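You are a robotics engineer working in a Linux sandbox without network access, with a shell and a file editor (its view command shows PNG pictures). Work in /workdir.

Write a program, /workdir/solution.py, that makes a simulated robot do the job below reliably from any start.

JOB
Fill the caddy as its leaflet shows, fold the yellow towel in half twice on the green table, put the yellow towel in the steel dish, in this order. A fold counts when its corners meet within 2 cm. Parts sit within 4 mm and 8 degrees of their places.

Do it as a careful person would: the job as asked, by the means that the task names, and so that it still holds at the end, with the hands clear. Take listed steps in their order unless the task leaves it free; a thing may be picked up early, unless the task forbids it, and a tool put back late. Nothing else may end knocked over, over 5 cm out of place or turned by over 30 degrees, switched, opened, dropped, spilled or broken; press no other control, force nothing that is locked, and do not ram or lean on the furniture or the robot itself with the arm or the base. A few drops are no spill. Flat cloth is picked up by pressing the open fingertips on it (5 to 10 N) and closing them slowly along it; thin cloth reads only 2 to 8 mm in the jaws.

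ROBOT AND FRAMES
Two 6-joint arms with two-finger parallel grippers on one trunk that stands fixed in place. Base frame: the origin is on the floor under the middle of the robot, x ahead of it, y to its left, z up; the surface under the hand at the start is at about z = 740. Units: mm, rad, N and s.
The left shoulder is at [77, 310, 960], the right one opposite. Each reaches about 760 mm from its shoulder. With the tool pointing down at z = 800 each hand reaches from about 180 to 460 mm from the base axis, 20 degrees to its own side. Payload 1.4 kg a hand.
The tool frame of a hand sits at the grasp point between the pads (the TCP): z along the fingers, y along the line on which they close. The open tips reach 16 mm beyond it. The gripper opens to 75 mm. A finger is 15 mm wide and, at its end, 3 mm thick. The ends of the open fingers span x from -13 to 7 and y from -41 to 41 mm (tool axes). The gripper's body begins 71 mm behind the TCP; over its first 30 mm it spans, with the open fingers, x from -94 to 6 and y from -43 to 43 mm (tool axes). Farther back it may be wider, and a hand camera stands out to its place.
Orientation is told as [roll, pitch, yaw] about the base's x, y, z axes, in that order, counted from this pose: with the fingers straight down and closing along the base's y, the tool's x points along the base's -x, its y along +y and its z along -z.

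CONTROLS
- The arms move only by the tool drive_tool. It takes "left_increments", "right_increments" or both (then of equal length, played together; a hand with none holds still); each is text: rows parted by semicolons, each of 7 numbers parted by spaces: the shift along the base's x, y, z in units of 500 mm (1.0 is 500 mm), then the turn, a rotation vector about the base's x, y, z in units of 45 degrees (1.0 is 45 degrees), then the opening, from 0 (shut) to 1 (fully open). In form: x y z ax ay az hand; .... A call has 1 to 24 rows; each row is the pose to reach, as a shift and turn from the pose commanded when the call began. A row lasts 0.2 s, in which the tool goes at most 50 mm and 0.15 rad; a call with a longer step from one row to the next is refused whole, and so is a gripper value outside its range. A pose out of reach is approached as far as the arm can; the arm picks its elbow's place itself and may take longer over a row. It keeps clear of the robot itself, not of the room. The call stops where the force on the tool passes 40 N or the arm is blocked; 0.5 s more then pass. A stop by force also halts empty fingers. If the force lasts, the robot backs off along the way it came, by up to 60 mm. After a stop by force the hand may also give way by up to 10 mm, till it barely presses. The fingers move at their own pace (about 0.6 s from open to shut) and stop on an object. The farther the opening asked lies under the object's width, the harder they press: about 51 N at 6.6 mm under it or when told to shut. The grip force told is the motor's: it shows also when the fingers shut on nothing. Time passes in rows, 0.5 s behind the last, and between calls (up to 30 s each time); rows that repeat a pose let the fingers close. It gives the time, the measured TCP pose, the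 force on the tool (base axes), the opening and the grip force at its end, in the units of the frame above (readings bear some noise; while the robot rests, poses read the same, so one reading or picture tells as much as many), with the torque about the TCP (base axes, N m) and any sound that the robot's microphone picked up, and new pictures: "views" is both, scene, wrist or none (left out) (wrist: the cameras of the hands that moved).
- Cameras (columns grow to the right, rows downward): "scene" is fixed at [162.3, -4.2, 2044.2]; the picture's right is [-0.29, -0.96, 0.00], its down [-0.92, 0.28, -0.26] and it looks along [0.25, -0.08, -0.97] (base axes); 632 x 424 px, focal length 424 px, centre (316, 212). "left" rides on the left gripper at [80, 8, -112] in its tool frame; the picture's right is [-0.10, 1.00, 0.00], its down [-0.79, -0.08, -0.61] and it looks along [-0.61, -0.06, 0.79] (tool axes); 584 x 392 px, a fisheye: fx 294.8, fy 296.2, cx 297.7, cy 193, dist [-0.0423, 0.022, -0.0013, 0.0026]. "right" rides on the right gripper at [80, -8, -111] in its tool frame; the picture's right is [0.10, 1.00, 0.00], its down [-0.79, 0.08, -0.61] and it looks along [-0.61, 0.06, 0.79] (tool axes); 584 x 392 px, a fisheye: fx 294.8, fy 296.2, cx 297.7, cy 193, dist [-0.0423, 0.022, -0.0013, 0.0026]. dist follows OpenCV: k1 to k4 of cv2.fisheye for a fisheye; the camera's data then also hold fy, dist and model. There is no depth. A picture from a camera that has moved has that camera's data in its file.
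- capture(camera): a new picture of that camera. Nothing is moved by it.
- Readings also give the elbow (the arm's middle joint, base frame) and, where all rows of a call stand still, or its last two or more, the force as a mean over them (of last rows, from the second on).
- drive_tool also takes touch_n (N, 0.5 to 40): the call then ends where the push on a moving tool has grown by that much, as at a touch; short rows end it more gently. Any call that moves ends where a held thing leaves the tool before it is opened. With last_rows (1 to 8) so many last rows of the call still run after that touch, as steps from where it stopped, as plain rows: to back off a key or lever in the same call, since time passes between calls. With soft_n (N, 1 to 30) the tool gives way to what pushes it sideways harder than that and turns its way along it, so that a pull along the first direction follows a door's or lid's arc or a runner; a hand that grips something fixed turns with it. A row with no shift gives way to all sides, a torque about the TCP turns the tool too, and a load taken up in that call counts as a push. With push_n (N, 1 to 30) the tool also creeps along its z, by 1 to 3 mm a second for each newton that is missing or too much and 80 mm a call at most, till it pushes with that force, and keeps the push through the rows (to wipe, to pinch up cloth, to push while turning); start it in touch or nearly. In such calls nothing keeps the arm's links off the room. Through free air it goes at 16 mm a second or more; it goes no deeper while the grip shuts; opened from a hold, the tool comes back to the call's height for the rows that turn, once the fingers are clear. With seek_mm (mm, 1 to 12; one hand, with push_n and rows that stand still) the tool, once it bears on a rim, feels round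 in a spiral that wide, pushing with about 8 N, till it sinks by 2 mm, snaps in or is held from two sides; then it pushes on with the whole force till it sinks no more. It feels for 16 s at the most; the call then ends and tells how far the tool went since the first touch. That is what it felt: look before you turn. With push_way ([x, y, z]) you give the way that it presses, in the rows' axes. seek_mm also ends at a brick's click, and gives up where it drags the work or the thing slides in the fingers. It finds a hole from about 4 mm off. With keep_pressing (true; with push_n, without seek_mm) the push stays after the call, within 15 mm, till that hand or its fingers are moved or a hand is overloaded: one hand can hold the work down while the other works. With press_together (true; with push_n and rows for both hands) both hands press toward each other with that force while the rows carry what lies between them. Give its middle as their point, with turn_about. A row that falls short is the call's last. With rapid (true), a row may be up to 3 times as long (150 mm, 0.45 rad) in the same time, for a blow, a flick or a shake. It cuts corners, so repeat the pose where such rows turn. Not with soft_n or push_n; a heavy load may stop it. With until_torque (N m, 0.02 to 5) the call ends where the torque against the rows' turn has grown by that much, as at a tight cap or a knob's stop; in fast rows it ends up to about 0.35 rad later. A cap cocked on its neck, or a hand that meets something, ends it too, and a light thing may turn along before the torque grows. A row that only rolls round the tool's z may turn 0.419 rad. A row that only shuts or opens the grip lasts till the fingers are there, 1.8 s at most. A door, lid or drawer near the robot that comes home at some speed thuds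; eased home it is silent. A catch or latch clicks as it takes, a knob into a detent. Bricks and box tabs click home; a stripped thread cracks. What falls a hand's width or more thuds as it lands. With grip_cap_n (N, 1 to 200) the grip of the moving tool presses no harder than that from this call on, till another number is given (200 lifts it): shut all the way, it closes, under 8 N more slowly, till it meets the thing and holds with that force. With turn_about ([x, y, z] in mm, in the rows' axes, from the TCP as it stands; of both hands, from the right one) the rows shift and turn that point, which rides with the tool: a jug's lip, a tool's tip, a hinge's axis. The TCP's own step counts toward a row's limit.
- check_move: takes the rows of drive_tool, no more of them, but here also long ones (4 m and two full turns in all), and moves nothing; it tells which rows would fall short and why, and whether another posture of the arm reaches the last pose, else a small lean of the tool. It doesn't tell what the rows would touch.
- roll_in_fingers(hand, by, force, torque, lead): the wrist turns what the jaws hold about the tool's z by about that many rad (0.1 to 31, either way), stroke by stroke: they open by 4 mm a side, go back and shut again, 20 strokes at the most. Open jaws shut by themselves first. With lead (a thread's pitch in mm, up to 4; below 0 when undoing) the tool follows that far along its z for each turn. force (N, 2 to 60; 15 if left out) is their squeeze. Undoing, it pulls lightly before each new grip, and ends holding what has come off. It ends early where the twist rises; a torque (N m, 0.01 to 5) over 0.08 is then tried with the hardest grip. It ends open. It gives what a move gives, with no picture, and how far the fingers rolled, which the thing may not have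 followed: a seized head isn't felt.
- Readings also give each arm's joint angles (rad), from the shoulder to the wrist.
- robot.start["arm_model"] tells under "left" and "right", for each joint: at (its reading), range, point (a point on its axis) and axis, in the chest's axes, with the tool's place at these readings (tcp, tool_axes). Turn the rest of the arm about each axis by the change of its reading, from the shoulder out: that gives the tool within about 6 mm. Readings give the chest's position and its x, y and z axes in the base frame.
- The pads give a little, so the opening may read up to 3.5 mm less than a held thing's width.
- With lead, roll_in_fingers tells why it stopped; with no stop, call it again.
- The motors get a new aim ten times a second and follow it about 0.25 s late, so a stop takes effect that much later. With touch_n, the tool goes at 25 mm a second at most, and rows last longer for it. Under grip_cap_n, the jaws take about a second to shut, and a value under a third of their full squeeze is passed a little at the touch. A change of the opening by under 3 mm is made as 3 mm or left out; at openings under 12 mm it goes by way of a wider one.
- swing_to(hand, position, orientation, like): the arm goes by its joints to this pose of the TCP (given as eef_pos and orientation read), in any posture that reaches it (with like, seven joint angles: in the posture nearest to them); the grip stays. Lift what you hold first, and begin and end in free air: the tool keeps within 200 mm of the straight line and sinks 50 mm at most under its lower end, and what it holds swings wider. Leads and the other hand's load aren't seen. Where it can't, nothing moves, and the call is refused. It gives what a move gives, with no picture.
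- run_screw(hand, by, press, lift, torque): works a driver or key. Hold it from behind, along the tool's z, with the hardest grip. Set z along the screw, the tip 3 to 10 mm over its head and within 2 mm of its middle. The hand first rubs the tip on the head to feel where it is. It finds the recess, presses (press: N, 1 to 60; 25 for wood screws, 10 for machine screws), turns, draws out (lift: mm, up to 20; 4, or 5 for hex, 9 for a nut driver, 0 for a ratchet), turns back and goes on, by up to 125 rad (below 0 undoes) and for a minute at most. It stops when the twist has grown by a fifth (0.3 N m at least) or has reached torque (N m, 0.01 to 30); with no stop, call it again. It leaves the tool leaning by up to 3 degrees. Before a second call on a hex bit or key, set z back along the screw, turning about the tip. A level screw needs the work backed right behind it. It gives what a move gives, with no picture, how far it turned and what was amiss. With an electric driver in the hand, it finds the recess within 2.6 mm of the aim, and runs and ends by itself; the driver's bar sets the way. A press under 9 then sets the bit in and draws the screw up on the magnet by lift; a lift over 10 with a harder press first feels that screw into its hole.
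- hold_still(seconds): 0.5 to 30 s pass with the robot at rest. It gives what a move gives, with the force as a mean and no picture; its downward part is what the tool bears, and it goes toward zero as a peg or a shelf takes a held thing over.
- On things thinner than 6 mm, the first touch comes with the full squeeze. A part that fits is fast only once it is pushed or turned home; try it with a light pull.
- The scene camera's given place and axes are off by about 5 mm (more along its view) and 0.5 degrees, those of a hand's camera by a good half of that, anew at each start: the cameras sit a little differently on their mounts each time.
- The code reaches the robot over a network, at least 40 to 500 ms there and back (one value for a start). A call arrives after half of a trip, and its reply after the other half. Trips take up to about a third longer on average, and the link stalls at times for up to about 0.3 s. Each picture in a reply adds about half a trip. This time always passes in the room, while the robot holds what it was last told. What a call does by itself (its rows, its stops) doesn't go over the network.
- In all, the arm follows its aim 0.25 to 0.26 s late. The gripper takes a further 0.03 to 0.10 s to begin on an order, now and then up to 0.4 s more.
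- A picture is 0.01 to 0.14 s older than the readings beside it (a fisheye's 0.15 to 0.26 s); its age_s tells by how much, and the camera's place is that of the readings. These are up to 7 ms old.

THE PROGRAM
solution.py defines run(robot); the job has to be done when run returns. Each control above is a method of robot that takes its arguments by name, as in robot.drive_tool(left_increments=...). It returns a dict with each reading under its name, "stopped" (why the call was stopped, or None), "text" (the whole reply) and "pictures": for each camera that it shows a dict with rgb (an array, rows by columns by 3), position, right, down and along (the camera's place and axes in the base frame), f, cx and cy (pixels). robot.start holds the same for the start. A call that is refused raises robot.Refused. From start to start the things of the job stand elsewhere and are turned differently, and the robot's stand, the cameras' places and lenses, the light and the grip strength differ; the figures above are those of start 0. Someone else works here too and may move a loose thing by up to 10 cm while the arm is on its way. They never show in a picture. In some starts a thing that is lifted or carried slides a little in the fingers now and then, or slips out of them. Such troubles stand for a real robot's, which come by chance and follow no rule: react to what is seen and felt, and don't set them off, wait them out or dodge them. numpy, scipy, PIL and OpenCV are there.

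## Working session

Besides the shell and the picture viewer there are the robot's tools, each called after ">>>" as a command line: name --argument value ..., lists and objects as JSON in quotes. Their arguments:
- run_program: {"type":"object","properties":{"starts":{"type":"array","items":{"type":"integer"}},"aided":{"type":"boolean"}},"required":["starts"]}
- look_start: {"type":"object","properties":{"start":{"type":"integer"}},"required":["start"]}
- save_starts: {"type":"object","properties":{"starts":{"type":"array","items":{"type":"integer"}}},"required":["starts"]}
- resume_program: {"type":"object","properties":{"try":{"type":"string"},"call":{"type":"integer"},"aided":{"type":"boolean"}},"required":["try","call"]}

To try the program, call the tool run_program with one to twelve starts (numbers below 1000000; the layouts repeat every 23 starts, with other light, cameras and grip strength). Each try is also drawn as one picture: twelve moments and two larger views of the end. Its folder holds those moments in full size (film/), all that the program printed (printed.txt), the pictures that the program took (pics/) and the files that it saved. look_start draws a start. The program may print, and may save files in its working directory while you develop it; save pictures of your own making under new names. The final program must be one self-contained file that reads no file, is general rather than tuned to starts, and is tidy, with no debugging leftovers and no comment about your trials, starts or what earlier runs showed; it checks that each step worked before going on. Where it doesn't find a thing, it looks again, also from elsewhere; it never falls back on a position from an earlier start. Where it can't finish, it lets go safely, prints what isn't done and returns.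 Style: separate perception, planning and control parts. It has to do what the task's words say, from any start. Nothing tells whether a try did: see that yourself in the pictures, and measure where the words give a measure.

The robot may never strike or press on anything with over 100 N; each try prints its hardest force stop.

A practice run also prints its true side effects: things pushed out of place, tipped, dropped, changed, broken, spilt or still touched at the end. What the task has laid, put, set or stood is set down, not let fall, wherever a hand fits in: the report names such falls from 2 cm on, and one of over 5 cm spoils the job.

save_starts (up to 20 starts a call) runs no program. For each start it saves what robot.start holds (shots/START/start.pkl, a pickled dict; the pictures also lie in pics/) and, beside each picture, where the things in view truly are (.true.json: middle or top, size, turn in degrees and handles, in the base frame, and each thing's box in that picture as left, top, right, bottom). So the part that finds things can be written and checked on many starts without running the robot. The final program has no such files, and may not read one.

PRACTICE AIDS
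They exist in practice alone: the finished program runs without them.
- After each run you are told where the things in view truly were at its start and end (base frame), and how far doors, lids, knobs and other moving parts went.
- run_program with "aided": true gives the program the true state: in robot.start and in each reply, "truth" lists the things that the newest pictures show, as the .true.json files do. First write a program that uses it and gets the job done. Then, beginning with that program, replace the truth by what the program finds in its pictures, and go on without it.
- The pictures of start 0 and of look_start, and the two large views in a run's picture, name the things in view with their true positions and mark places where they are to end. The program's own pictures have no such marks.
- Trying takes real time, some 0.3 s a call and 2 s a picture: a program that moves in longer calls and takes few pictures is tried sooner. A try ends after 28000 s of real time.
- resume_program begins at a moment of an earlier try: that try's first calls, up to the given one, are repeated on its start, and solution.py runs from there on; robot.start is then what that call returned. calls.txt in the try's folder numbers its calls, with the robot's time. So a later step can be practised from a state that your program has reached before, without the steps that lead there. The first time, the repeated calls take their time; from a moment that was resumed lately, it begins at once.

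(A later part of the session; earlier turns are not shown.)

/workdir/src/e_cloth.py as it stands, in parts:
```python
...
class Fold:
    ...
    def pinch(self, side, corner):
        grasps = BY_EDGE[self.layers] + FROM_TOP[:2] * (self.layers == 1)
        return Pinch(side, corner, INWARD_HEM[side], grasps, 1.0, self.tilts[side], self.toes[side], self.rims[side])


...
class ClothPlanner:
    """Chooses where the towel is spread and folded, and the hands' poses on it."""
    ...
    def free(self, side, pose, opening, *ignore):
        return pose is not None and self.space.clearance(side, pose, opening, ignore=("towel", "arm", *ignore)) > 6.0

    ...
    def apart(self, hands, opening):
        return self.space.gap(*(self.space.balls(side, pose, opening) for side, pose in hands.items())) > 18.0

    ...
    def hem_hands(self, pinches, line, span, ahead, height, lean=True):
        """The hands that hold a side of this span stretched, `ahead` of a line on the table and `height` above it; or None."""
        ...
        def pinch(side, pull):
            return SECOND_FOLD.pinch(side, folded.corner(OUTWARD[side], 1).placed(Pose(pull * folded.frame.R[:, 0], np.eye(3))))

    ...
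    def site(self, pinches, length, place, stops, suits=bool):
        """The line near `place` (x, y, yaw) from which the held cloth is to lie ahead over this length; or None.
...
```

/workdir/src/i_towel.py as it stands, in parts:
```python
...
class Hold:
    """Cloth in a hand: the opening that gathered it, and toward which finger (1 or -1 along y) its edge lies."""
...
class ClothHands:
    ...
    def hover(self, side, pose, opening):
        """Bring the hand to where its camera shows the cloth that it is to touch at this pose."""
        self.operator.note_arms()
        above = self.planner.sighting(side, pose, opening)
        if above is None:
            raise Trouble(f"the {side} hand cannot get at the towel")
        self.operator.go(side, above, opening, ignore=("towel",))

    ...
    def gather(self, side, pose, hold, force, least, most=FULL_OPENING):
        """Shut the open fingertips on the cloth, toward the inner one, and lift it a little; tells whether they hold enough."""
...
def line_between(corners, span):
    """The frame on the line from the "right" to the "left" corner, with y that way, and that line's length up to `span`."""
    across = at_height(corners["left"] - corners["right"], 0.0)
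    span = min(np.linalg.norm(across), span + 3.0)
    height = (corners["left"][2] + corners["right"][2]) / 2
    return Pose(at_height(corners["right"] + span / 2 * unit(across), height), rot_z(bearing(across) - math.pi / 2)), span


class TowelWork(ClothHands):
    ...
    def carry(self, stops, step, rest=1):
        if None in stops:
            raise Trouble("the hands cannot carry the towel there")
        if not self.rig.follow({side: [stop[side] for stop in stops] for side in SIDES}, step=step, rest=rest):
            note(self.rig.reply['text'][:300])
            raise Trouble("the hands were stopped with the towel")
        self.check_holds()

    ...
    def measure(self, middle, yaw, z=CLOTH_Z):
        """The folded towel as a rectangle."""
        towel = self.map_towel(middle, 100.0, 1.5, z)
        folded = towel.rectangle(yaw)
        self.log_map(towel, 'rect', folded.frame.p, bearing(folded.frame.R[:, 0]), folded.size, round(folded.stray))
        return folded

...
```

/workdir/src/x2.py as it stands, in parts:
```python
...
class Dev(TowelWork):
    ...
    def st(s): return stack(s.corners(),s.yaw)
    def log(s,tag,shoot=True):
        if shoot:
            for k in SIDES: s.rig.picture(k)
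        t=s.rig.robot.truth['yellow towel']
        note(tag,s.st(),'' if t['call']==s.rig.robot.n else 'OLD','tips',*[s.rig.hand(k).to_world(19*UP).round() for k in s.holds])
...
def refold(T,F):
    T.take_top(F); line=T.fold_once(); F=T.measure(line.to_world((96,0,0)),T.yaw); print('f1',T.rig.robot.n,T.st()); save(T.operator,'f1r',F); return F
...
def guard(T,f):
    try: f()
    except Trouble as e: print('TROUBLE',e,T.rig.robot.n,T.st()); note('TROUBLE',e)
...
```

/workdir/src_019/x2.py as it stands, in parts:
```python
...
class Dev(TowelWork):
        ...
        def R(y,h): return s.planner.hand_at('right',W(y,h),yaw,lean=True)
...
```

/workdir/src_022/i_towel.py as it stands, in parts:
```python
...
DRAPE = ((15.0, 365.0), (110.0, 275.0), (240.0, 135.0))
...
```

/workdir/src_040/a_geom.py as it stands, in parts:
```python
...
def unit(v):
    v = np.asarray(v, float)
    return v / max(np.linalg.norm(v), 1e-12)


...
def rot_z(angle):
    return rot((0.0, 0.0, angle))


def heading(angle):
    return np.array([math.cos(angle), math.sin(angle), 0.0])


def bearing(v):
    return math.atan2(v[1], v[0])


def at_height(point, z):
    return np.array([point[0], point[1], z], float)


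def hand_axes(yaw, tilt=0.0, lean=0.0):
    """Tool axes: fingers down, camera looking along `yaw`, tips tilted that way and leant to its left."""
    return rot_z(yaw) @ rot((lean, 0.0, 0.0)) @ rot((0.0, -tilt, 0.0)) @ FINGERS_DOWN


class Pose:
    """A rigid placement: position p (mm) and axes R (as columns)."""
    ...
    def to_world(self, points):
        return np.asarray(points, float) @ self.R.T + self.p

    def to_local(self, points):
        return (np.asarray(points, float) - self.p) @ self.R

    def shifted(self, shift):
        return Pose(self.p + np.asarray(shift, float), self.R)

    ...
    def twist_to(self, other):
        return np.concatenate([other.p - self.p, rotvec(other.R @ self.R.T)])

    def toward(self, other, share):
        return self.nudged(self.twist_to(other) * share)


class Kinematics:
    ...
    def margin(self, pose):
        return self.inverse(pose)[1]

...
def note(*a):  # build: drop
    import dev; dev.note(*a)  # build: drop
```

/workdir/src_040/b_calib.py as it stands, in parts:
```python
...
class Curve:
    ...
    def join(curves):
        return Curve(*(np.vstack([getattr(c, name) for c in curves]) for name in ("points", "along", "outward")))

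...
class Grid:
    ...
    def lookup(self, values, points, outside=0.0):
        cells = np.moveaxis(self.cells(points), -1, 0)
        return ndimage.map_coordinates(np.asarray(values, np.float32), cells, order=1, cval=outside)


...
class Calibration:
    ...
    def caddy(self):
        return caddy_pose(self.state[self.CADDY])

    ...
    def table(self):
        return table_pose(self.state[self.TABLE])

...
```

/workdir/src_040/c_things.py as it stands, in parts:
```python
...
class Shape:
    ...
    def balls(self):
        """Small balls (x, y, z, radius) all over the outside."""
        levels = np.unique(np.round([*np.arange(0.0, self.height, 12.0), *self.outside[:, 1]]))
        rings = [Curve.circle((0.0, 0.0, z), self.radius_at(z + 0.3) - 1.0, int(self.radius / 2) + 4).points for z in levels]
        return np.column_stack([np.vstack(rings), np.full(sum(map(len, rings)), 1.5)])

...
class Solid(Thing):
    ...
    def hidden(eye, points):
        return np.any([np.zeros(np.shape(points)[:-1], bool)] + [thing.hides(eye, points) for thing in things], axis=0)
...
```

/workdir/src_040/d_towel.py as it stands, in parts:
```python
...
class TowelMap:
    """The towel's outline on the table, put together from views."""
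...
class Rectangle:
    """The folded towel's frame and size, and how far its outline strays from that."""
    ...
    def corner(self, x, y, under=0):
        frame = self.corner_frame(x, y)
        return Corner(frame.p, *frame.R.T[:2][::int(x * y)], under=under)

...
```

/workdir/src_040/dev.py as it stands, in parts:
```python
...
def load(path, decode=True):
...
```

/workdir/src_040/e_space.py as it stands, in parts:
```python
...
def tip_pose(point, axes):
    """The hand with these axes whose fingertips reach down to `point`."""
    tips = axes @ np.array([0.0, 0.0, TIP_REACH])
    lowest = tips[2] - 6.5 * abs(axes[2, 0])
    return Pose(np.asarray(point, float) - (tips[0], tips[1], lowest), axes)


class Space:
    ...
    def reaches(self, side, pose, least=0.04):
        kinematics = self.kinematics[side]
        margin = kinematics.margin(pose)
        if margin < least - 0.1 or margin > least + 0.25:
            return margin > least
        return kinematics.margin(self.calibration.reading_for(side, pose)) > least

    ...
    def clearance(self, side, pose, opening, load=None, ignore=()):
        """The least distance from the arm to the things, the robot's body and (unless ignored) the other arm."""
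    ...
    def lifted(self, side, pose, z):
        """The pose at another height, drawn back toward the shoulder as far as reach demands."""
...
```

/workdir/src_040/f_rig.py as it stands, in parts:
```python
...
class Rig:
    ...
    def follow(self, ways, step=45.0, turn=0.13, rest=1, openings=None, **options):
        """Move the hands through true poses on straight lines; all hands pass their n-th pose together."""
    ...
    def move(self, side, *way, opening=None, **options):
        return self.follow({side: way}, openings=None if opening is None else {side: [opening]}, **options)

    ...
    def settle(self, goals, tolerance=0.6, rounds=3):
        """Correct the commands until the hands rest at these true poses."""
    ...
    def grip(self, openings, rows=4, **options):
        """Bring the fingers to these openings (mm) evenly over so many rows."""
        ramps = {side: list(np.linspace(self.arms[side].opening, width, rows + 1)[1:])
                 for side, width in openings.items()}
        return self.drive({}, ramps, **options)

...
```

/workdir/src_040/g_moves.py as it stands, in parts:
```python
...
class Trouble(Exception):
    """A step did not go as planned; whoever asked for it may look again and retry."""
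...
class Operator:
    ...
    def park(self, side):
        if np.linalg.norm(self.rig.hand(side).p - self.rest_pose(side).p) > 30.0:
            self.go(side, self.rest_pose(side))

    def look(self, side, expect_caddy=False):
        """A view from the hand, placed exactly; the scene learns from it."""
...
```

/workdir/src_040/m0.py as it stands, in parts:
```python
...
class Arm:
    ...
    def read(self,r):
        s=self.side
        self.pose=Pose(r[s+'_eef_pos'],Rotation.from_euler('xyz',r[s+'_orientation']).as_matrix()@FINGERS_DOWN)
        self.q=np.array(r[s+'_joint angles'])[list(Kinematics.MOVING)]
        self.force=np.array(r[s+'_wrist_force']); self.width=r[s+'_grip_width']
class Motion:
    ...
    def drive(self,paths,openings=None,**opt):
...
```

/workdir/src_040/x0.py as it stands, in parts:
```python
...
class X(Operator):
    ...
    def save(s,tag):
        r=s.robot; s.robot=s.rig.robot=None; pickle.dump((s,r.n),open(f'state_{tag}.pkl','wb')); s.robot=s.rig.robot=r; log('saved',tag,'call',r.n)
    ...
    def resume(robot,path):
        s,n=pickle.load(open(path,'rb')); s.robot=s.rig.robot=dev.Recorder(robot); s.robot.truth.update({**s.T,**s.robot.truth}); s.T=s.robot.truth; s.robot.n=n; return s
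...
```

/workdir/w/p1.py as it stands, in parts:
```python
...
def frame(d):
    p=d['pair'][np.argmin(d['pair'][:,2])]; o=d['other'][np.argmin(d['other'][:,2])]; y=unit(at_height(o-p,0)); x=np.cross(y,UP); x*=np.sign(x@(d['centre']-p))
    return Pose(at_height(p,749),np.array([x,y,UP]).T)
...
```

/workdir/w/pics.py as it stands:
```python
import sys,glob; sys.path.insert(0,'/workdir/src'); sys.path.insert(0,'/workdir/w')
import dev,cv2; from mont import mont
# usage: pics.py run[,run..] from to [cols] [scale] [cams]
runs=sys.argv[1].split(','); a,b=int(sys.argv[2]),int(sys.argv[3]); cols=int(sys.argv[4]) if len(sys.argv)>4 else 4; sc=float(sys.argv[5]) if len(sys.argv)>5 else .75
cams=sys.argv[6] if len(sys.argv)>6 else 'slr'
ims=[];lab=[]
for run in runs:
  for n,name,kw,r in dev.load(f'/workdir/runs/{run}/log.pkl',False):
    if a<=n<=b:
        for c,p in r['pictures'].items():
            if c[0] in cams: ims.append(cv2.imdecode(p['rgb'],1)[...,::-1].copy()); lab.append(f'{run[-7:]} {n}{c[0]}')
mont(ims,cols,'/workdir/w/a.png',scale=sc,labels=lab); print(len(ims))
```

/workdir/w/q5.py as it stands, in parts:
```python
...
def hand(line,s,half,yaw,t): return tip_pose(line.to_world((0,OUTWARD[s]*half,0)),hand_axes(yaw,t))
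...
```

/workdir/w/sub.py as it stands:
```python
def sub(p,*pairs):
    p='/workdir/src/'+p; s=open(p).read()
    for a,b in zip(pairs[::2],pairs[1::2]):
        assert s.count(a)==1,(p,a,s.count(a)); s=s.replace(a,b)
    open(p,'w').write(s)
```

View /workdir/w/a.png

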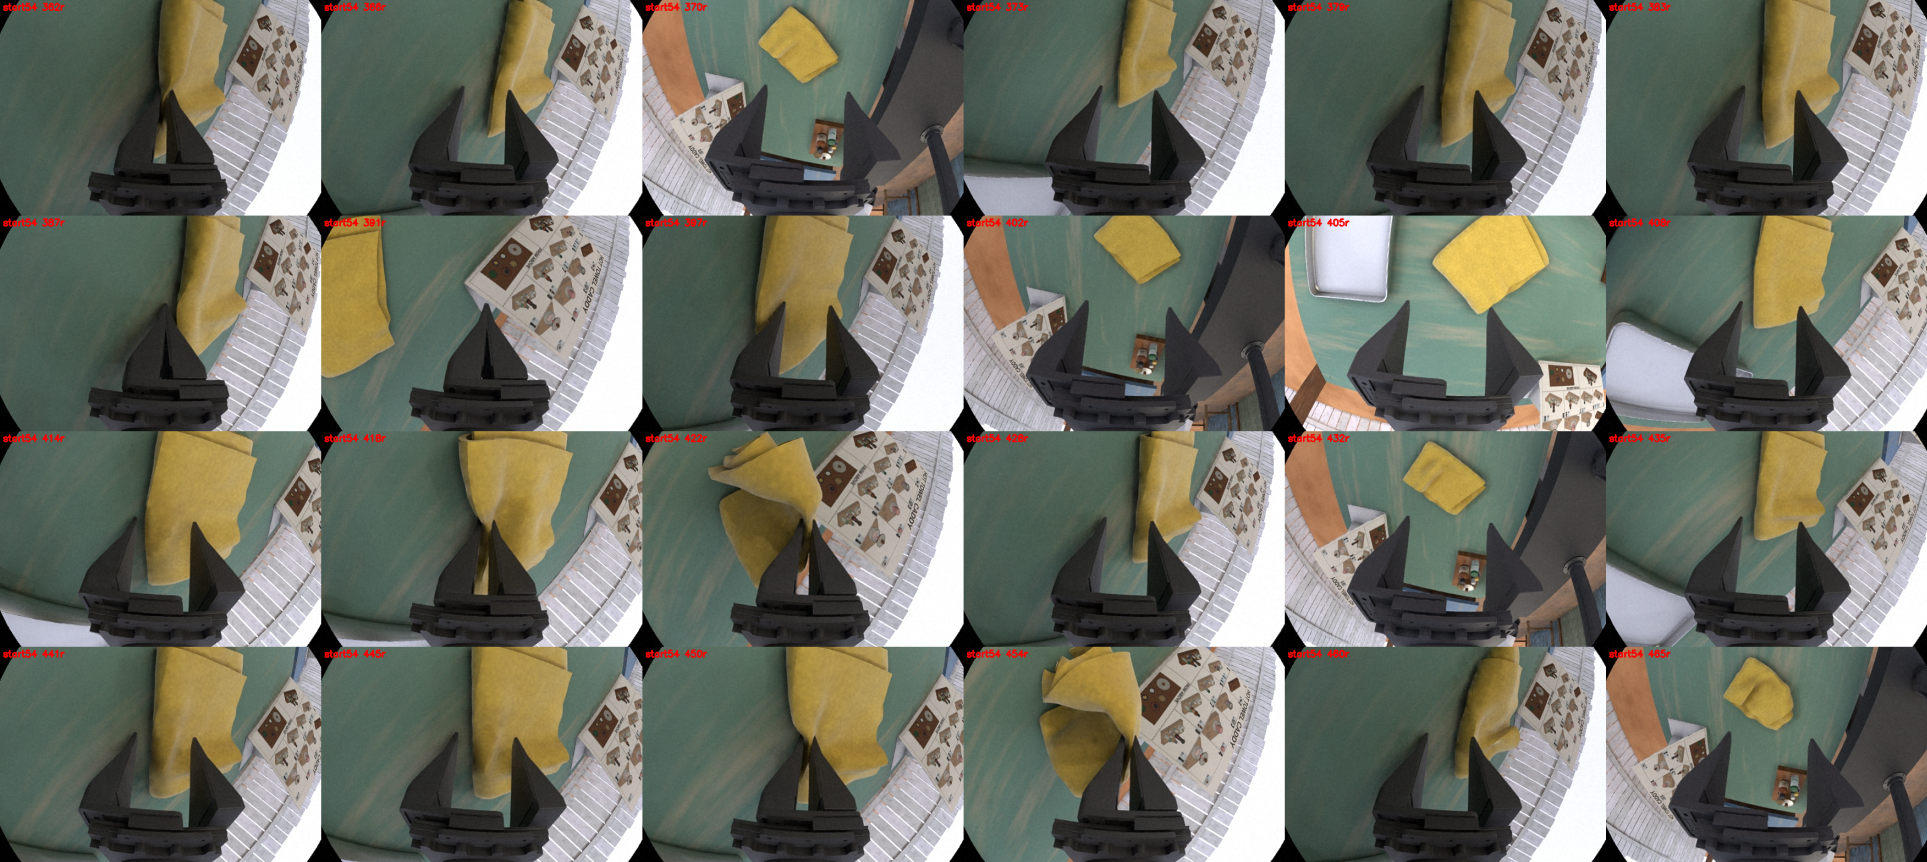

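```bash
cd /workdir
cat > w/q6.py <<'E'
import sys,os,glob; sys.path.insert(0,'/workdir/w'); sys.path.insert(0,'/workdir/src'); os.chdir('/tmp/rp')
from x2 import *
np.set_printoptions(precision=0,suppress=True,linewidth=200); seen={}
for r in sorted(glob.glob('/workdir/runs/0[12][289]*/state_caddy.pkl'),reverse=True):
    n=int(r.split('start')[1].split('/')[0])
    if n%23 in seen: continue
    op=pickle.load(open(r,'rb'))[0]; seen[n%23]=r; th=op.scene.things; cal=op.calibration
    print(n,n%23,'table',cal.table.p[:2],'caddy',cal.caddy.p[:2],round(bearing(cal.caddy.R[:,0]),2),'dish',th['dish'].pose.p[:2],'leaflet',th['leaflet'].pose.p[:2],round(bearing(th['leaflet'].pose.R[:,0]),2))
print(vars(th['leaflet']))
op=pickle.load(open('/workdir/runs/043_start54/state_f1r.pkl','rb'))[0]; C=ClothPlanner(op.space); S=op.space
for k in ('caddy','leaflet','dish',*op.scene.seated): op.scene.things.pop(k,None)
op.scene.things['x']=PLATE
def spine(mid,yaw):
    line=Pose((*mid,748),rot_z(yaw-math.pi/2+(math.pi if yaw<0 else 0))); opts={}
    for s in SIDES:
        opts[s]=[]
        for sen,t in itertools.product((1,-1),np.arange(-.4,.61,.1)):
            P=tip_pose(line.to_world((0,OUTWARD[s]*74,0)),hand_axes(bearing(-OUTWARD[s]*sen*line.R[:,1]),sen*t))
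            if S.reaches(s,P,.1) and S.reaches(s,P.shifted(40*UP),.08) and C.free(s,P,64): opts[s].append((sen,t,S.balls(s,P,64)))
    c=[(max(abs(a[1]),abs(b[1]))+.01*(abs(a[1])+abs(b[1])),a[0],b[0]) for a in opts['left'] for b in opts['right'] if S.gap(a[2],b[2])>18]
    return c and min(c)
R0=Rectangle(Pose((0,0,0),np.eye(3)),np.array([200.,278.])); pin={s:FIRST_FOLD.pinch(s,R0.corner(-1,OUTWARD[s])) for s in SIDES}
stops=[HANG,*DRAPE,*FIRST_FOLD.over,(0.,2.,False),(55.,2.,False)]
for yaw in (.5,.7,.9,1.1,-.7,-.9):
    print('yaw',yaw)
    for x in (300,330,360,390):
        row=[]
        for y in range(-170,71,30):
            line=Pose((x,y*np.sign(yaw),743),rot_z(yaw)); f=all(C.hem_hands(pin,line,TOWEL_WIDTH,*s) for s in stops); c=spine(line.to_world((95,0,0))[:2],yaw)
            row.append(('F' if f else '.')+('%.1f%s%s'%(c[0],' fa'[c[1]],' fa'[c[2]]) if c else '  -  '))
        print(x,*row)
E
python w/q6.py
```

```text
57 11 table [597. -51.] caddy [330. 325.] -1.7 dish [ 429. -437.] leaflet [829. 280.] 0.03
56 10 table [555. -97.] caddy [287. 256.] -1.55 dish [ 392. -486.] leaflet [752. 218.] 0.04
55 9 table [ 455. -156.] caddy [245. 254.] -1.57 dish [ 288. -541.] leaflet [685. 156.] -0.09
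54 8 table [ 504. -105.] caddy [274. 254.] -1.58 dish [ 340. -492.] leaflet [719. 222.] -0.07
53 7 table [ 557. -202.] caddy [309. 254.] -1.58 dish [ 386. -585.] leaflet [786. 142.] -0.04
52 6 table [ 513. -103.] caddy [276. 253.] -1.58 dish [ 348. -490.] leaflet [721. 259.] 0.06
51 5 table [ 552. -203.] caddy [374. 250.] -1.59 dish [ 381. -587.] leaflet [772.  58.] 0.03
50 4 table [ 549. -142.] caddy [277. 255.] -1.58 dish [ 391. -529.] leaflet [736. 145.] 0.09
49 3 table [ 460. -251.] caddy [273. 201.] -1.58 dish [ 298. -639.] leaflet [694.  86.] 0.0
48 2 table [558. -10.] caddy [289. 376.] -1.52 dish [ 387. -394.] leaflet [779. 269.] -0.09
47 1 table [ 555. -203.] caddy [308. 255.] -1.54 dish [ 382. -588.] leaflet [771.  83.] -0.19
46 0 table [ 614. -145.] caddy [340. 256.] -1.58 dish [ 450. -531.] leaflet [818. 113.] -0.1
45 22 table [ 553. -153.] caddy [292. 251.] -1.58 dish [ 387. -536.] leaflet [777. 131.] 0.1
44 21 table [ 549. -147.] caddy [286. 252.] -1.58 dish [ 385. -536.] leaflet [731. 206.] 0.04
43 20 table [ 550. -143.] caddy [273. 248.] -1.58 dish [ 389. -528.] leaflet [771. 107.] 0.01
41 18 table [557. -39.] caddy [354. 282.] -1.62 dish [ 401. -431.] leaflet [729. 279.] 0.09
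40 17 table [ 557. -249.] caddy [379. 205.] -1.58 dish [ 392. -638.] leaflet [778.  47.] 0.01
39 16 table [606. -57.] caddy [345. 297.] -1.75 dish [ 432. -443.] leaflet [791. 200.] -0.05
36 13 table [ 508. -141.] caddy [291. 250.] -1.57 dish [ 350. -531.] leaflet [713. 196.] -0.12
35 12 table [ 575. -237.] caddy [308. 221.] -1.58 dish [ 418. -626.] leaflet [763. 117.] 0.06
{'pose': <a_geom.Pose object at 0x7fe7ef33a690>, 'normals': array([[ 1.,  0.,  0.],
       [-1.,  0.,  0.],
       [ 0.,  1.,  0.],
       [ 0., -1.,  0.],
       [ 0.,  0.,  1.]]), 'distances': array([ 91.,  91., 210., 210., 266.])}
yaw 0.5
300 F  -   F  -   F  -   F  -   F  -   F0.4af F  -   F0.3af F0.3af
330 F  -   F  -   F  -   F  -   F  -   F  -   F  -   F0.6af F0.6af
360 F  -   F  -   F  -   F  -   F  -   F  -   F  -   F  -   F  -  
390 F  -   F  -   F  -   F  -   F  -   F  -   F  -   F  -   F  -  
yaw 0.7
300 .  -   .0.4ff .0.4af .0.4af .0.4af .0.4af .0.4af .0.4af .0.4af
330 .  -   .  -   .0.4ff .0.4ff .0.4af .0.4af .0.4af .0.4af .0.4af
360 F  -   F  -   F  -   F0.6ff F0.6ff F0.6ff F0.6af F0.4af F0.4af
390 F  -   F  -   F  -   F  -   F0.6ff F  -   F  -   .  -   .  -  
yaw 0.9
300 .0.3af .0.3af .0.3af .0.4af .0.4af .0.4af .0.4af .0.4af .0.4af
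330 .0.3af .0.3af .0.3af .0.3af .0.4af .0.4af .0.4af .0.4af .0.4af
360 .  -   .0.5ff .0.4af .0.3af .0.3af .0.4af .0.4af .0.4af .0.4af
390 .  -   .  -   F  -   F0.4ff F0.4ff .0.4af .0.4af .0.4af .0.4af
yaw 1.1
300 .0.3af .0.3af .0.3af .0.3af .0.3af .0.3af .0.3af .0.4af .0.4af
330 .0.3af .0.3af .0.3af .0.3af .0.3af .0.3af .0.3af .0.3af .0.4af
360 .0.3af .0.3af .0.3af .0.3af .0.3af .0.3af .0.3af .0.3af .0.3af
390 .0.3af .0.3af .0.3af .0.3af .0.3af .0.3af .0.3af .0.3af .0.3af
yaw -0.7
300 .0.6ff .0.4ff .0.4fa .0.4fa .0.4fa .0.4fa .0.4fa .0.4fa .0.4fa
330 .  -   .0.6ff .0.4ff .0.4ff .0.4fa .0.4fa .0.4fa .0.4fa .0.4fa
360 .  -   .  -   .0.6ff .0.5ff .0.4ff .0.5ff .0.4fa .0.4fa .0.4fa
390 .  -   .  -   .  -   .  -   .0.6ff F0.6ff F0.6ff .  -   .  -  
yaw -0.9
300 .0.3fa .0.3fa .0.3fa .0.4fa .0.4fa .0.4fa .0.4fa .0.4fa .0.4fa
330 .0.3fa .0.3fa .0.3fa .0.3fa .0.4fa .0.4fa .0.4fa .0.4fa .0.4fa
360 .  -   .0.4ff .0.3fa .0.3fa .0.3fa .0.4fa .0.4fa .0.4fa .0.4fa
390 .  -   .  -   .0.6ff .0.4ff .0.4fa .0.4fa .0.4fa .0.4fa .0.4fa
```

```bash
cd /workdir; cat > src/x5.py <<'E'
"""dev-only: fold 2 by the middle, two hands"""
from x4 import *
INSET=26.
def spine_hand(line,side,half,posture,cant=0.):
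    sense,tilt=posture
    return tip_pose(line.to_world((0.,OUTWARD[side]*half,0.)),rot(-cant*line.R[:,1])@hand_axes(bearing(-OUTWARD[side]*sense*line.R[:,1]),sense*tilt))
def able(C,side,P,opening,rise=0.):
    return C.space.reaches(side,P,.12) and C.space.reaches(side,P.shifted(rise*UP),.08) and C.free(side,P,opening)
def pair(C,line,half,postures,opening,cant=0.,rise=0.):
    H={s:spine_hand(line,s,half,postures[s],cant) for s in SIDES}
    return H if all(able(C,s,H[s],opening,rise) for s in SIDES) and C.apart(H,opening) else None
def spine(C,F):
    half=F.size[0]/2-INSET; line=Pose(at_height(F.frame.p,TABLE_Z+7),F.frame.R@rot_z(-math.pi/2)); held=line.to_world((0,-half,0))
    for tilt,pull,turn,sense in sorted(itertools.product((.3,.4,.5),np.arange(0.,141.,20.),(0.,.3,.6),(1,-1)),key=lambda c:200*c[0]+c[1]+40*c[2]):
        post={'left':(sense,tilt),'right':(1,tilt)}; goal=held-pull*(rot_z(turn)@line.R[:,1]); along=unit(line.to_world((0,20.,0))-goal)
        L=Pose(goal+half*along,rot_z(bearing(along)-math.pi/2))
        if pair(C,L,half,post,64.,0.,40.) and pair(C,L.shifted(12*along),half,post,64.,0.,40.) and able(C,'right',spine_hand(line,'right',half,post['right']),64.,40.):
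            note('spine',tilt,pull,turn,sense,L.p,bearing(along)); return line,L,half,post
    raise Trouble('no spine')
def end_middle(T,side,frame):
    view=T.operator.look(side); M=TowelMap(frame.p,220.,1.5,CLOTH_Z+4); M.add(view,T.scene.hidden('towel'))
    edge=M.outline[M.grid.lookup(ndimage.minimum_filter(M.quality,5),M.outline)>.05]; f=frame
    for _ in range(2):
        x,y,_=f.to_local(edge).T; sides=[(s*y>90)&(x>20)&(x<70) for s in (1,-1)]; ends=[(s*y>45)&(s*y<110)&(abs(x)<45) for s in (1,-1)]
        if min(m.sum() for m in sides+ends)<5: note('end unseen',[m.sum() for m in sides+ends]); return view.slack@frame
        ys=[np.median(y[m]) for m in sides]; (a,b)=[np.median(np.c_[x,y][m],axis=0) for m in ends]; turn=math.atan2(b[0]-a[0],a[1]-b[1])
        f=f@Pose(((a[0]+b[0])/2,np.mean(ys),0),rot_z(turn))
    note('end',side,frame.to_local(f.p),frame.twist_to(f)[5],'wide',ys[0]-ys[1]); return view.slack@f
def take_end(T,side,line,half,post,opening,force):
    pose=spine_hand(line,side,half,post); T.hover(side,pose,opening); s=OUTWARD[side]
    end=Pose(line.to_world((0,s*(half+INSET),0)),rot_z(bearing(-s*line.R[:,1]))); seen=end_middle(T,side,end)
    pose=pose.shifted(at_height(seen.to_world((INSET,0,0))-end.to_world((INSET,0,0)),0.))
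    for k in range(3):
        if T.gather(side,pose,Hold(opening,0.),force,6.): return
        opening,force=min(opening+6,75),force+4; T.rig.grip({side:opening},3)
    raise Trouble('no hold')
ST=[(180,150),(165,110),(110,70),(55,35),(0,14)]
def middle2(T,F,cant=.9,opening=60.,force=12.):
    op,rig,C=T.operator,T.rig,T.planner; op.park('left'); T.yaw=bearing(F.frame.R[:,0]); T.log('start',False)
    line,L,half,post=spine(C,F); take_end(T,'right',line,half,post['right'],opening,force); T.log('one',False)
    rig.move('right',spine_hand(L,'right',half,post['right']).shifted(10*UP),step=12); T.log('tugged')
    take_end(T,'left',L,half,post['left'],opening,force); T.log('both')
    tips={s:at_height(rig.hand(s).to_world(19*UP),TABLE_Z) for s in SIDES}; now,span=line_between(tips,300.); half=span/2+1.5; note('half',half)
    for x,y,beta in sorted(itertools.product((330,310,350,290),(-40,-70,-10,-100,20),np.arange(-.9,.01,.15)),key=lambda c:abs(c[0]-330)+abs(c[1]+40)+60*abs(c[2]+.3)):
        end=Pose((x,y,TABLE_Z),rot_z(beta)); stops=[pair(C,end.shifted(s*end.R[:,0]+h*UP),half,post,20.,cant) for s,h in ST[::-1]][::-1]
        if None not in stops: break
    else: raise Trouble('no lay')
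    first=end.shifted(ST[0][0]*end.R[:,0]+ST[0][1]*UP); ups=[(now.shifted(65*UP),0.),(now.shifted(130*UP).toward(first,.3),.3*cant),(now.shifted(150*UP).toward(first,.65),.65*cant)]
    ups=[pair(C,l,half,post,10.,c) for l,c in ups]; note('lay',x,y,beta,[u is not None for u in ups])
    T.carry([u for u in ups if u]+stops[:1],20.,3); T.yaw=beta; T.log('over')
    T.carry(stops[1:3],14.); T.log('half'); T.carry(stops[3:],14.); rig.settle(stops[-1],1.5,1); T.log('laid')
    T.holds={}; up=math.cos(cant)*heading(beta)+math.sin(cant)*UP; ws=[12,18,24,30,36,40,40,40]; bs=[0,0,0,3,10,22,38,55]
    rig.drive({s:[rig.arms[s].aim.shifted(max(w-22,0)/2*up-b*heading(beta)+.25*b*UP) for w,b in zip(ws,bs)] for s in SIDES},{s:ws for s in SIDES}); T.log('out')
    rig.follow({s:[T.space.lifted(s,rig.hand(s),rig.hand(s).p[2]+70)] for s in SIDES},step=25)
    F=T.measure(end.to_world((55,0,0)),beta); T.yaw=bearing(F.frame.R[:,0]); print('f2',rig.robot.n,T.st()); note('==',T.st()); save(op,'f2',F); return F
def place(T,x,y,yaw):
    stops=[HANG,*DRAPE,*FIRST_FOLD.over,(0.,2.,False),(55.,2.,False)]
    T.planner.fold_site=lambda pinches:T.planner.site(pinches,TOWEL_LENGTH/2+7,(x,y,yaw),stops)
E
cat > solution.py <<'E'
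import sys; sys.path.insert(0,'/workdir/src')
from x5 import *
def run(robot):
    op,F,_=resume(robot,'/workdir/runs/022_start54/state_f1b.pkl'); T=Dev(op); place(T,400,-120,.7)
    guard(T,lambda:middle2(T,refold(T,F)))
E
cd /tmp/rp; python - <<'E'
import sys,time; sys.path.insert(0,'/workdir/src')
from x5 import *
op,n,tr,F=pickle.load(open('/workdir/runs/043_start54/state_f1r.pkl','rb')); T=Dev(op); C=T.planner; print(F.frame.p,F.size,bearing(F.frame.R[:,0]))
F.frame=F.frame.shifted((-20,30,0))
t=time.time(); line,L,half,post=spine(C,F); print(L.p,post,time.time()-t); os.system('tail -1 dbg.txt')
for cant in (.7,.9):
  for beta in np.arange(-.9,.01,.3):
    print(cant,round(beta,1),[''.join('x' if all(pair(C,Pose((x,y,TABLE_Z),rot_z(beta)).shifted(s*heading(beta)+h*UP),half,post,20.,cant) for s,h in ST[::-1]) else '.' for y in range(-130,51,30)) for x in (290,320,350,380)])
E
```

```text
[468.7 -87.5 743. ] [200.8 283.3] 0.6350189213916758Traceback (most recent call last):
  File "<stdin>", line 5, in <module>
  File "/workdir/src/x5.py", line 19, in spine
    raise Trouble('no spine')
g_moves.Trouble: no spine
```

```bash
cd /tmp/rp; python - <<'E'
import sys,time; sys.path.insert(0,'/workdir/src')
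from x5 import *
np.set_printoptions(precision=2)
op,n,tr,F=pickle.load(open('/workdir/runs/043_start54/state_f1r.pkl','rb')); T=Dev(op); C=T.planner; S=C.space
F.frame=F.frame.shifted((-20,30,0)); half=74
line=Pose(at_height(F.frame.p,TABLE_Z+7),F.frame.R@rot_z(-math.pi/2)); held=line.to_world((0,-half,0))
for pull,turn in itertools.product((40,80,120),(0,.5,1.)):
    goal=held-pull*(rot_z(turn)@line.R[:,1]); along=unit(line.to_world((0,20.,0))-goal); L=Pose(goal+half*along,rot_z(bearing(along)-math.pi/2)); o=[]
    for sense,t in itertools.product((1,-1),(.4,.5)):
        H={'left':spine_hand(L,'left',half,(sense,t)),'right':spine_hand(L,'right',half,(1,t))}
        o.append(np.round([S.kinematics[s].margin(H[s]) for s in SIDES]+[S.clearance('right',H['right'],64,ignore=('towel','arm')),S.gap(*(S.balls(s,H[s],64) for s in SIDES))],1).tolist())
    print(pull,turn,goal[:2].round(),round(bearing(along),2),o)
E
```

```text
40 0 [ 357. -125.] 0.64 [[-0.4, 0.8, 62.5, 30.8], [-0.6, 0.6, 55.5, 53.3], [-1.0, 0.8, 62.5, 50.1], [-1.1, 0.6, 55.5, 77.8]]
40 0.5 [ 372. -138.] 0.78 [[-0.3, 0.8, 82.2, 30.8], [-0.4, 0.7, 68.8, 53.3], [-0.6, 0.8, 82.2, 52.4], [-0.8, 0.7, 68.8, 77.8]]
40 1.0 [ 392. -141.] 0.92 [[-0.1, 0.9, 77.7, 30.8], [-0.2, 0.8, 68.8, 53.3], [-0.3, 0.9, 77.7, 53.3], [-0.4, 0.8, 68.8, 77.8]]
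80 0 [ 325. -149.] 0.64 [[-0.2, 0.6, 24.5, 30.8], [-0.4, 0.5, 17.7, 53.3], [-0.7, 0.6, 24.5, 50.2], [-0.8, 0.5, 17.7, 77.8]]
80 0.5 [ 355. -174.] 0.86 [[-0.1, 0.7, 69.2, 30.8], [-0.1, 0.6, 55.0, 53.3], [-0.3, 0.7, 69.2, 53.3], [-0.3, 0.6, 55.0, 77.8]]
80 1.0 [ 394. -181.] 1.09 [[0.1, 0.9, 56.7, 30.8], [0.2, 0.8, 48.7, 53.3], [0.2, 0.9, 56.7, 53.3], [0.2, 0.8, 48.7, 77.8]]
120 0 [ 293. -173.] 0.64 [[-0.1, 0.4, -7.6, 30.8], [-0.2, 0.3, -14.3, 53.3], [-0.4, 0.4, -7.6, 50.4], [-0.5, 0.3, -14.3, 77.8]]
120 0.5 [ 338. -210.] 0.92 [[-0.1, 0.6, 52.2, 30.8], [-0.0, 0.5, 38.8, 53.3], [-0.1, 0.6, 52.2, 53.3], [-0.1, 0.5, 38.8, 77.8]]
120 1.0 [ 397. -221.] 1.2 [[0.0, 0.9, 52.2, 30.8], [0.2, 0.8, 38.8, 53.3], [0.3, 0.9, 52.2, 53.3], [0.3, 0.8, 38.8, 77.8]]
```

```bash
cd /workdir; grep -n -i "leaflet" src/[a-h]*.py | cut -c1-170; grep -n "def search_leaflet" -A32 src/c_things.py; grep -n "^class Block" -A40 src/*.py | cut -d- -f3- | head -50; python - <<'E'
import json,glob
for f in sorted(glob.glob('/workdir/shots/*/pics/*scene*.true.json'))[:40:8]:
    d=json.load(open(f)); d=d['things'] if isinstance(d,dict) else d
    print([t for t in d if 'leaflet' in t['name']])
E
```

```text
src/c_things.py:301:LEAFLET_HALF = np.array([96.5, 210.0])
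src/c_things.py:302:LEAFLET_HEIGHT = 266.0
src/c_things.py:348:def search_leaflet(views, calibration):
src/c_things.py:349:    """The leaflet, which stands like a tent, as a block found by the foot of its front; or None."""
src/c_things.py:353:    score, foot = search_slab(layer, grid, np.radians(np.arange(-50.0, 50.1, 2.0)), (7.0, LEAFLET_HALF[1]),
src/c_things.py:355:    pose = foot @ Pose((LEAFLET_HALF[0] - 12.0, 0.0, 0.0), np.eye(3))
src/c_things.py:356:    slope = unit((LEAFLET_HEIGHT, 0.0, LEAFLET_HALF[0]))
src/c_things.py:358:    distances = [LEAFLET_HALF[0] * slope[0]] * 2 + [LEAFLET_HALF[1]] * 2 + [LEAFLET_HEIGHT]
src/d_scene.py:9:# Where each part belongs, in the leaflet's order: its hole, and its foot's height above that hole's floor.
src/d_scene.py:75:        for name in {"caddy", "dish", "leaflet"} & set(self.things):
src/d_scene.py:109:        for name, search in (("dish", search_dish), ("leaflet", search_leaflet)):
348:def search_leaflet(views, calibration):
349-    """The leaflet, which stands like a tent, as a block found by the foot of its front; or None."""
350-    grid = table_grid(calibration, 3.0)
351-    points = grid.points(TABLE_Z)
352-    layer = top_view(views, points, "paper") - top_view(views, points, "table")
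353-    score, foot = search_slab(layer, grid, np.radians(np.arange(-50.0, 50.1, 2.0)), (7.0, LEAFLET_HALF[1]),
354-                              lambda local: local[..., 0] < 7.0)
355-    pose = foot @ Pose((LEAFLET_HALF[0] - 12.0, 0.0, 0.0), np.eye(3))
356-    slope = unit((LEAFLET_HEIGHT, 0.0, LEAFLET_HALF[0]))
357-    faces = [slope, slope * (-1, 1, 1), (0, 1, 0), (0, -1, 0), UP]
358-    distances = [LEAFLET_HALF[0] * slope[0]] * 2 + [LEAFLET_HALF[1]] * 2 + [LEAFLET_HEIGHT]
359-    return Block(pose, faces, distances) if score > 0.25 else None
src/c_things.py:60:class Block(Thing):
    """A convex solid, given by the normals of its faces and their distances from the pose's origin."""

    def __init__(self, pose, normals, distances):
        self.pose, self.normals, self.distances = pose, np.array(normals, float), np.array(distances, float)

    @staticmethod
    def box(pose, half):
        return Block(pose, np.vstack([np.eye(3), -np.eye(3)]), np.tile(half, 2))

    def distance(self, points):
        return np.max(self.pose.to_local(points) @ self.normals.T - self.distances, axis=-1)

    def hides(self, eye, points, slack=2.0):
        start = self.normals @ self.pose.to_local(eye) - self.distances - slack
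        rise = self.pose.to_local(points) @ self.normals.T - self.distances - slack - start
        share = -start / np.where(np.abs(rise) < 1e-9, 1e-9, rise)
        enter, leave = np.where(rise < 0, share, 0.0).max(axis=-1), np.where(rise < 0, 1.0, share).min(axis=-1)
        return enter < np.minimum(leave, 0.97)


class Shape:
    """A round body, outlined by (radius, height, colour of the stretch that ends there) from its foot up."""

    def __init__(self, *outline):
        self.corners = np.array([corner[:2] for corner in outline], float)
        self.colours = np.array([COLOUR_NAMES.index(corner[2]) for corner in outline[1:]] + [NOTHING])
        self.radius, self.height = self.corners.max(axis=0)
        self.outside = self.corners[:int(np.argmax(self.corners[:, 1])) + 1]

    def balls(self):
        """Small balls (x, y, z, radius) all over the outside."""
        levels = np.unique(np.round([*np.arange(0.0, self.height, 12.0), *self.outside[:, 1]]))
        rings = [Curve.circle((0.0, 0.0, z), self.radius_at(z + 0.3) - 1.0, int(self.radius / 2) + 4).points for z in levels]
        return np.column_stack([np.vstack(rings), np.full(sum(map(len, rings)), 1.5)])

    def radius_at(self, z):
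        return np.interp(z, self.outside[:, 1], self.outside[:, 0])

    def cast(self, eye, rays):
        """How far unit rays from the eye (own frame) go till they meet the body, and the colours that they meet."""
[]
[]
[]
[]
[]
```

```bash
cd /workdir; PYTHONPATH=w python - <<'E'
from sub import sub
s=open('src/x5.py').read()
a=s.index('def spine(C,F)'); b=s.index('def end_middle')
s=s[:a]+'''def spine(C,F):
    half=F.size[0]/2-INSET; line=Pose(at_height(F.frame.p,TABLE_Z+7),F.frame.R@rot_z(math.pi/2)); pivot=line.to_world((0,120.,0))
    def swung(turn): return Pose(pivot+rot_z(-turn)@(line.p-pivot)-15*turn*(rot_z(-turn)@line.R[:,1]),rot_z(-turn)@line.R)
    for tl,tr,turn in sorted(itertools.product((.3,.4,.5,.6),(0.,.1,.2,.3,.4),np.arange(.3,1.31,.1)),key=lambda c:max(c[:2])+.3*c[1]+.5*c[2]):
        post={'left':(1,tl),'right':(-1,tr)}
        t0=next((t for t in np.arange(tr,tr-.41,-.1) if able(C,'right',spine_hand(line,'right',half,(-1,t)),64.,30.)),None)
        if t0 is not None and all(pair(C,swung(turn+d),half,post,64.,0.,40.) for d in (0,-.1,.1)):
            note('spine',tl,tr,t0,turn); k=np.linspace(0,1,6)
            return line,[spine_hand(swung(s*turn),'right',half,(-1,t0+s*(tr-t0))) for s in k],swung(turn),half,post,t0
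    raise Trouble('no spine')
'''+s[b:]
s=s.replace("line,L,half,post=spine(C,F); take_end(T,'right',line,half,post['right'],opening,force)","line,way,L,half,post,t0=spine(C,F); take_end(T,'right',line,half,(-1,t0),opening,force)")
s=s.replace("rig.move('right',spine_hand(L,'right',half,post['right']).shifted(10*UP),step=12)","rig.move('right',*[p.shifted(12*UP) for p in way[1:]],step=12); T.yaw=bearing(-L.R[:,1])")
s=s.replace("np.arange(-.9,.01,.15)),key=lambda c:abs(c[0]-330)+abs(c[1]+40)+60*abs(c[2]+.3))","np.arange(0,.91,.15)),key=lambda c:abs(c[0]-330)+abs(c[1]+40)+60*abs(c[2]-.3))")
open('src/x5.py','w').write(s)
E
cat > solution.py <<'E'
import sys; sys.path.insert(0,'/workdir/src')
from x5 import *
def run(robot):
    op,F,_=resume(robot,'/workdir/runs/022_start54/state_f1b.pkl'); T=Dev(op)
    guard(T,lambda:middle2(T,F))
E
cd /tmp/rp; python - <<'E'
import sys,time; sys.path.insert(0,'/workdir/src')
from x5 import *
op,n,tr,F,_=pickle.load(open('/workdir/runs/022_start54/state_f1b.pkl','rb')); T=Dev(op); C=T.planner; print(F.frame.p,F.size,bearing(F.frame.R[:,0]))
t=time.time(); line,way,L,half,post,t0=spine(C,F); print(L.p,post,time.time()-t,[w.p[:2] for w in way]); os.system('tail -1 dbg.txt')
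for cant in (.7,.9):
  for beta in np.arange(0,.91,.3):
    print(cant,round(beta,1),[''.join('x' if all(pair(C,Pose((x,y,TABLE_Z),rot_z(beta)).shifted(s*heading(beta)+h*UP),half,post,20.,cant) for s,h in ST[::-1]) else '.' for y in range(-160,51,30)) for x in (290,320,350,380)])
E
```

```text
 spine 0.4 0.2 -0.1 0.6
[409.  -54.2 743. ] [200.2 284.4] 0.0008726415580689804
[ 395.5 -127.1  747. ] {'left': (1, 0.4), 'right': (-1, 0.2)} 0.24377846717834473 [array([481.2, -54.2]), array([482.8, -77.5]), array([ 481.5, -101.3]), array([ 477.2, -125. ]), array([ 470. , -148.4]), array([ 459.9, -171. ])]
0.7 0.0 ['........', '........', '..xx....', 'xxxx....']
0.7 0.3 ['........', '........', 'xxxx....', 'xxxx....']
0.7 0.6 ['........', '........', '........', 'xxxxxxxx']
0.7 0.9 ['........', '........', '........', '........']
0.9 0.0 ['........', '........', '........', '...x....']
0.9 0.3 ['........', '........', '........', 'xxxx....']
0.9 0.6 ['........', '........', '........', '........']
0.9 0.9 ['........', '........', '........', '........']
```

```bash
cd /workdir; sed -i 's/itertools.product((330,310,350,290),(-40,-70,-10,-100,20)/itertools.product((380,400,420,440),(-40,-70,-10,-100,-130,-160)/; s/abs(c\[0\]-330)+abs(c\[1\]+40)/abs(c[0]-390)+abs(c[1]+110)/' src/x5.py; cd /tmp/rp; python - <<'E'
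import sys,time; sys.path.insert(0,'/workdir/src')
from x5 import *
op,n,tr,F,_=pickle.load(open('/workdir/runs/022_start54/state_f1b.pkl','rb')); T=Dev(op); C=T.planner
line,way,L,half,post,t0=spine(C,F); op.scene.things.pop('leaflet')
for cant in (.7,.9):
  for beta in np.arange(-.3,.91,.3):
    print(cant,round(beta,1),[''.join('x' if all(pair(C,Pose((x,y,TABLE_Z),rot_z(beta)).shifted(s*heading(beta)+h*UP),half,post,20.,cant) for s,h in ST[::-1]) else '.' for y in range(-220,51,30)) for x in (350,380,410,440,470)])
E
```

```text
0.7 -0.3 ['..........', '..........', '..........', '..........', '..........']
0.7 0.0 ['....xx....', '..xxxx....', '..xxxx....', '...xxxx...', '.....xx...']
0.7 0.3 ['..xxxx....', '..xxxx....', '..xxxxx...', '..xxxxxx..', '...xxxxx..']
0.7 0.6 ['..........', '..xxxxxxxx', '..xxxxx...', '..xxxx....', '..........']
0.7 0.9 ['..........', '..........', '...xx.....', '..........', '..........']
0.9 -0.3 ['..........', '..........', '..........', '..........', '..........']
0.9 0.0 ['..........', '.....x....', '..xxxxx...', '..xxxxx...', '...xxxxx..']
0.9 0.3 ['..........', '..xxxx....', '..xxxx....', '..xxxxxx..', '..xxxxxxxx']
0.9 0.6 ['..........', '..........', '..xxxxx...', '..xxxxxx..', '..xxxxxx..']
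0.9 0.9 ['..........', '..........', '...xxxxxx.', '....xx....', '..........']
```

>>> resume_program --try "022_start54" --call 333 --aided true

```text
start 54: the program ran to its end; ended at 654 s after 39 calls; force stops 0; side effects: face towel is still touched; picture: runs/047_start54/film.png
truly, at the start (base frame, mm): wooden caddy middle [250.0, 231.0, 752.0], turned -95.0 degrees; lather bowl middle [384.0, 204.0, 761.0], turned -94.0 degrees; lather brush middle [252.0, 383.0, 785.0], turned -72.0 degrees; wax stick middle [560.0, 437.0, 768.0], turned -12.0 degrees; aftershave flask middle [431.0, 91.0, 785.0], turned -108.0 degrees; talc shaker middle [447.0, 218.0, 777.0], turned -97.0 degrees; beard oil middle [537.0, 152.0, 772.0], turned -37.0 degrees; soap cake middle [513.0, 29.0, 753.0], turned 155.0 degrees; bowl lid middle [487.0, 307.0, 753.0], turned 87.0 degrees; yellow towel middle [402.0, -67.0, 758.0], its own corners [[403.0, 20.0, 743.0], [307.0, -121.0, 749.0], [417.0, -231.0, 743.0], [489.0, -41.0, 743.0]], 35% lying open; green table top [510.0, -100.0, 740.0], turned -90.0 degrees; steel dish top [345.0, -485.0, 744.0], turned -90.0 degrees; caddy leaflet middle [725.0, 228.0, 873.0], turned -95.0 degrees; steel dish middle [345.0, -485.0, 755.0], turned -90.0 degrees
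truly, at the end (base frame, mm): wooden caddy middle [280.0, 257.0, 752.0], turned -90.0 degrees; lather bowl middle [267.0, 324.0, 768.0], turned -72.0 degrees; lather brush middle [301.0, 261.0, 792.0], turned -166.0 degrees; wax stick middle [251.0, 262.0, 775.0], turned -70.0 degrees; aftershave flask middle [299.0, 214.0, 792.0], turned -115.0 degrees; talc shaker middle [265.0, 170.0, 784.0], turned -118.0 degrees; beard oil middle [247.0, 217.0, 779.0], turned -90.0 degrees; bowl lid middle [268.0, 323.0, 796.0], turned 91.0 degrees; yellow towel middle [420.0, -116.0, 752.0], its own corners [[406.0, 29.0, 743.0], [405.0, 20.0, 750.0], [297.0, -162.0, 749.0], [286.0, -153.0, 743.0]], 38% lying open; green table top [510.0, -100.0, 740.0], turned -90.0 degrees; steel dish top [345.0, -485.0, 744.0], turned -90.0 degrees; steel dish middle [345.0, -485.0, 755.0], turned -90.0 degrees
TROUBLE no lay 372 pairs [406,29,743][4,-8,7] [286,-153,743][14,-1,6]
```

```bash
cd /workdir; cut -c1-200 runs/047_start54/dbg.txt; python w/pics.py 047_start54 334 470 5 0.65 lr
```

```text
333 start pairs [317,89,743][6,-3,7] [312,-184,743][15,-5,6] OLD tips
333 spine 0.4 0.2 -0.1 0.6
336 end right [-0.9  3.2  0. ] -0.0 wide 287.26
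342 pinch right 60.0 12.0 tilt 5.7 width 4.2
346 pressed pairs [330,91,743][7,-4,7] [320,-185,743][16,-4,6]  tips
347 opened pairs [326,91,743][6,-3,7] [316,-185,743][15,-5,6]  tips
355 pinch right 66.0 16.0 tilt 5.7 width 8.0
355 one pairs [345,89,743][6,-4,7] [333,-186,743][16,-3,5]  tips [481. -57. 761.]
359 tugged pairs [432,40,743][6,-5,7] [286,-182,743][16,-1,6]  tips [ 460. -164.  762.]
362 end left [16.4 13.4  0. ] 0.02 wide 262.92
369 pinch left 60.0 12.0 tilt 22.8 width 7.8
372 both pairs [406,29,743][4,-8,7] [286,-153,743][14,-1,6]  tips [ 460. -163.  763.] [353. -79. 757.]
372 half 69.68
372 TROUBLE no lay
6
```

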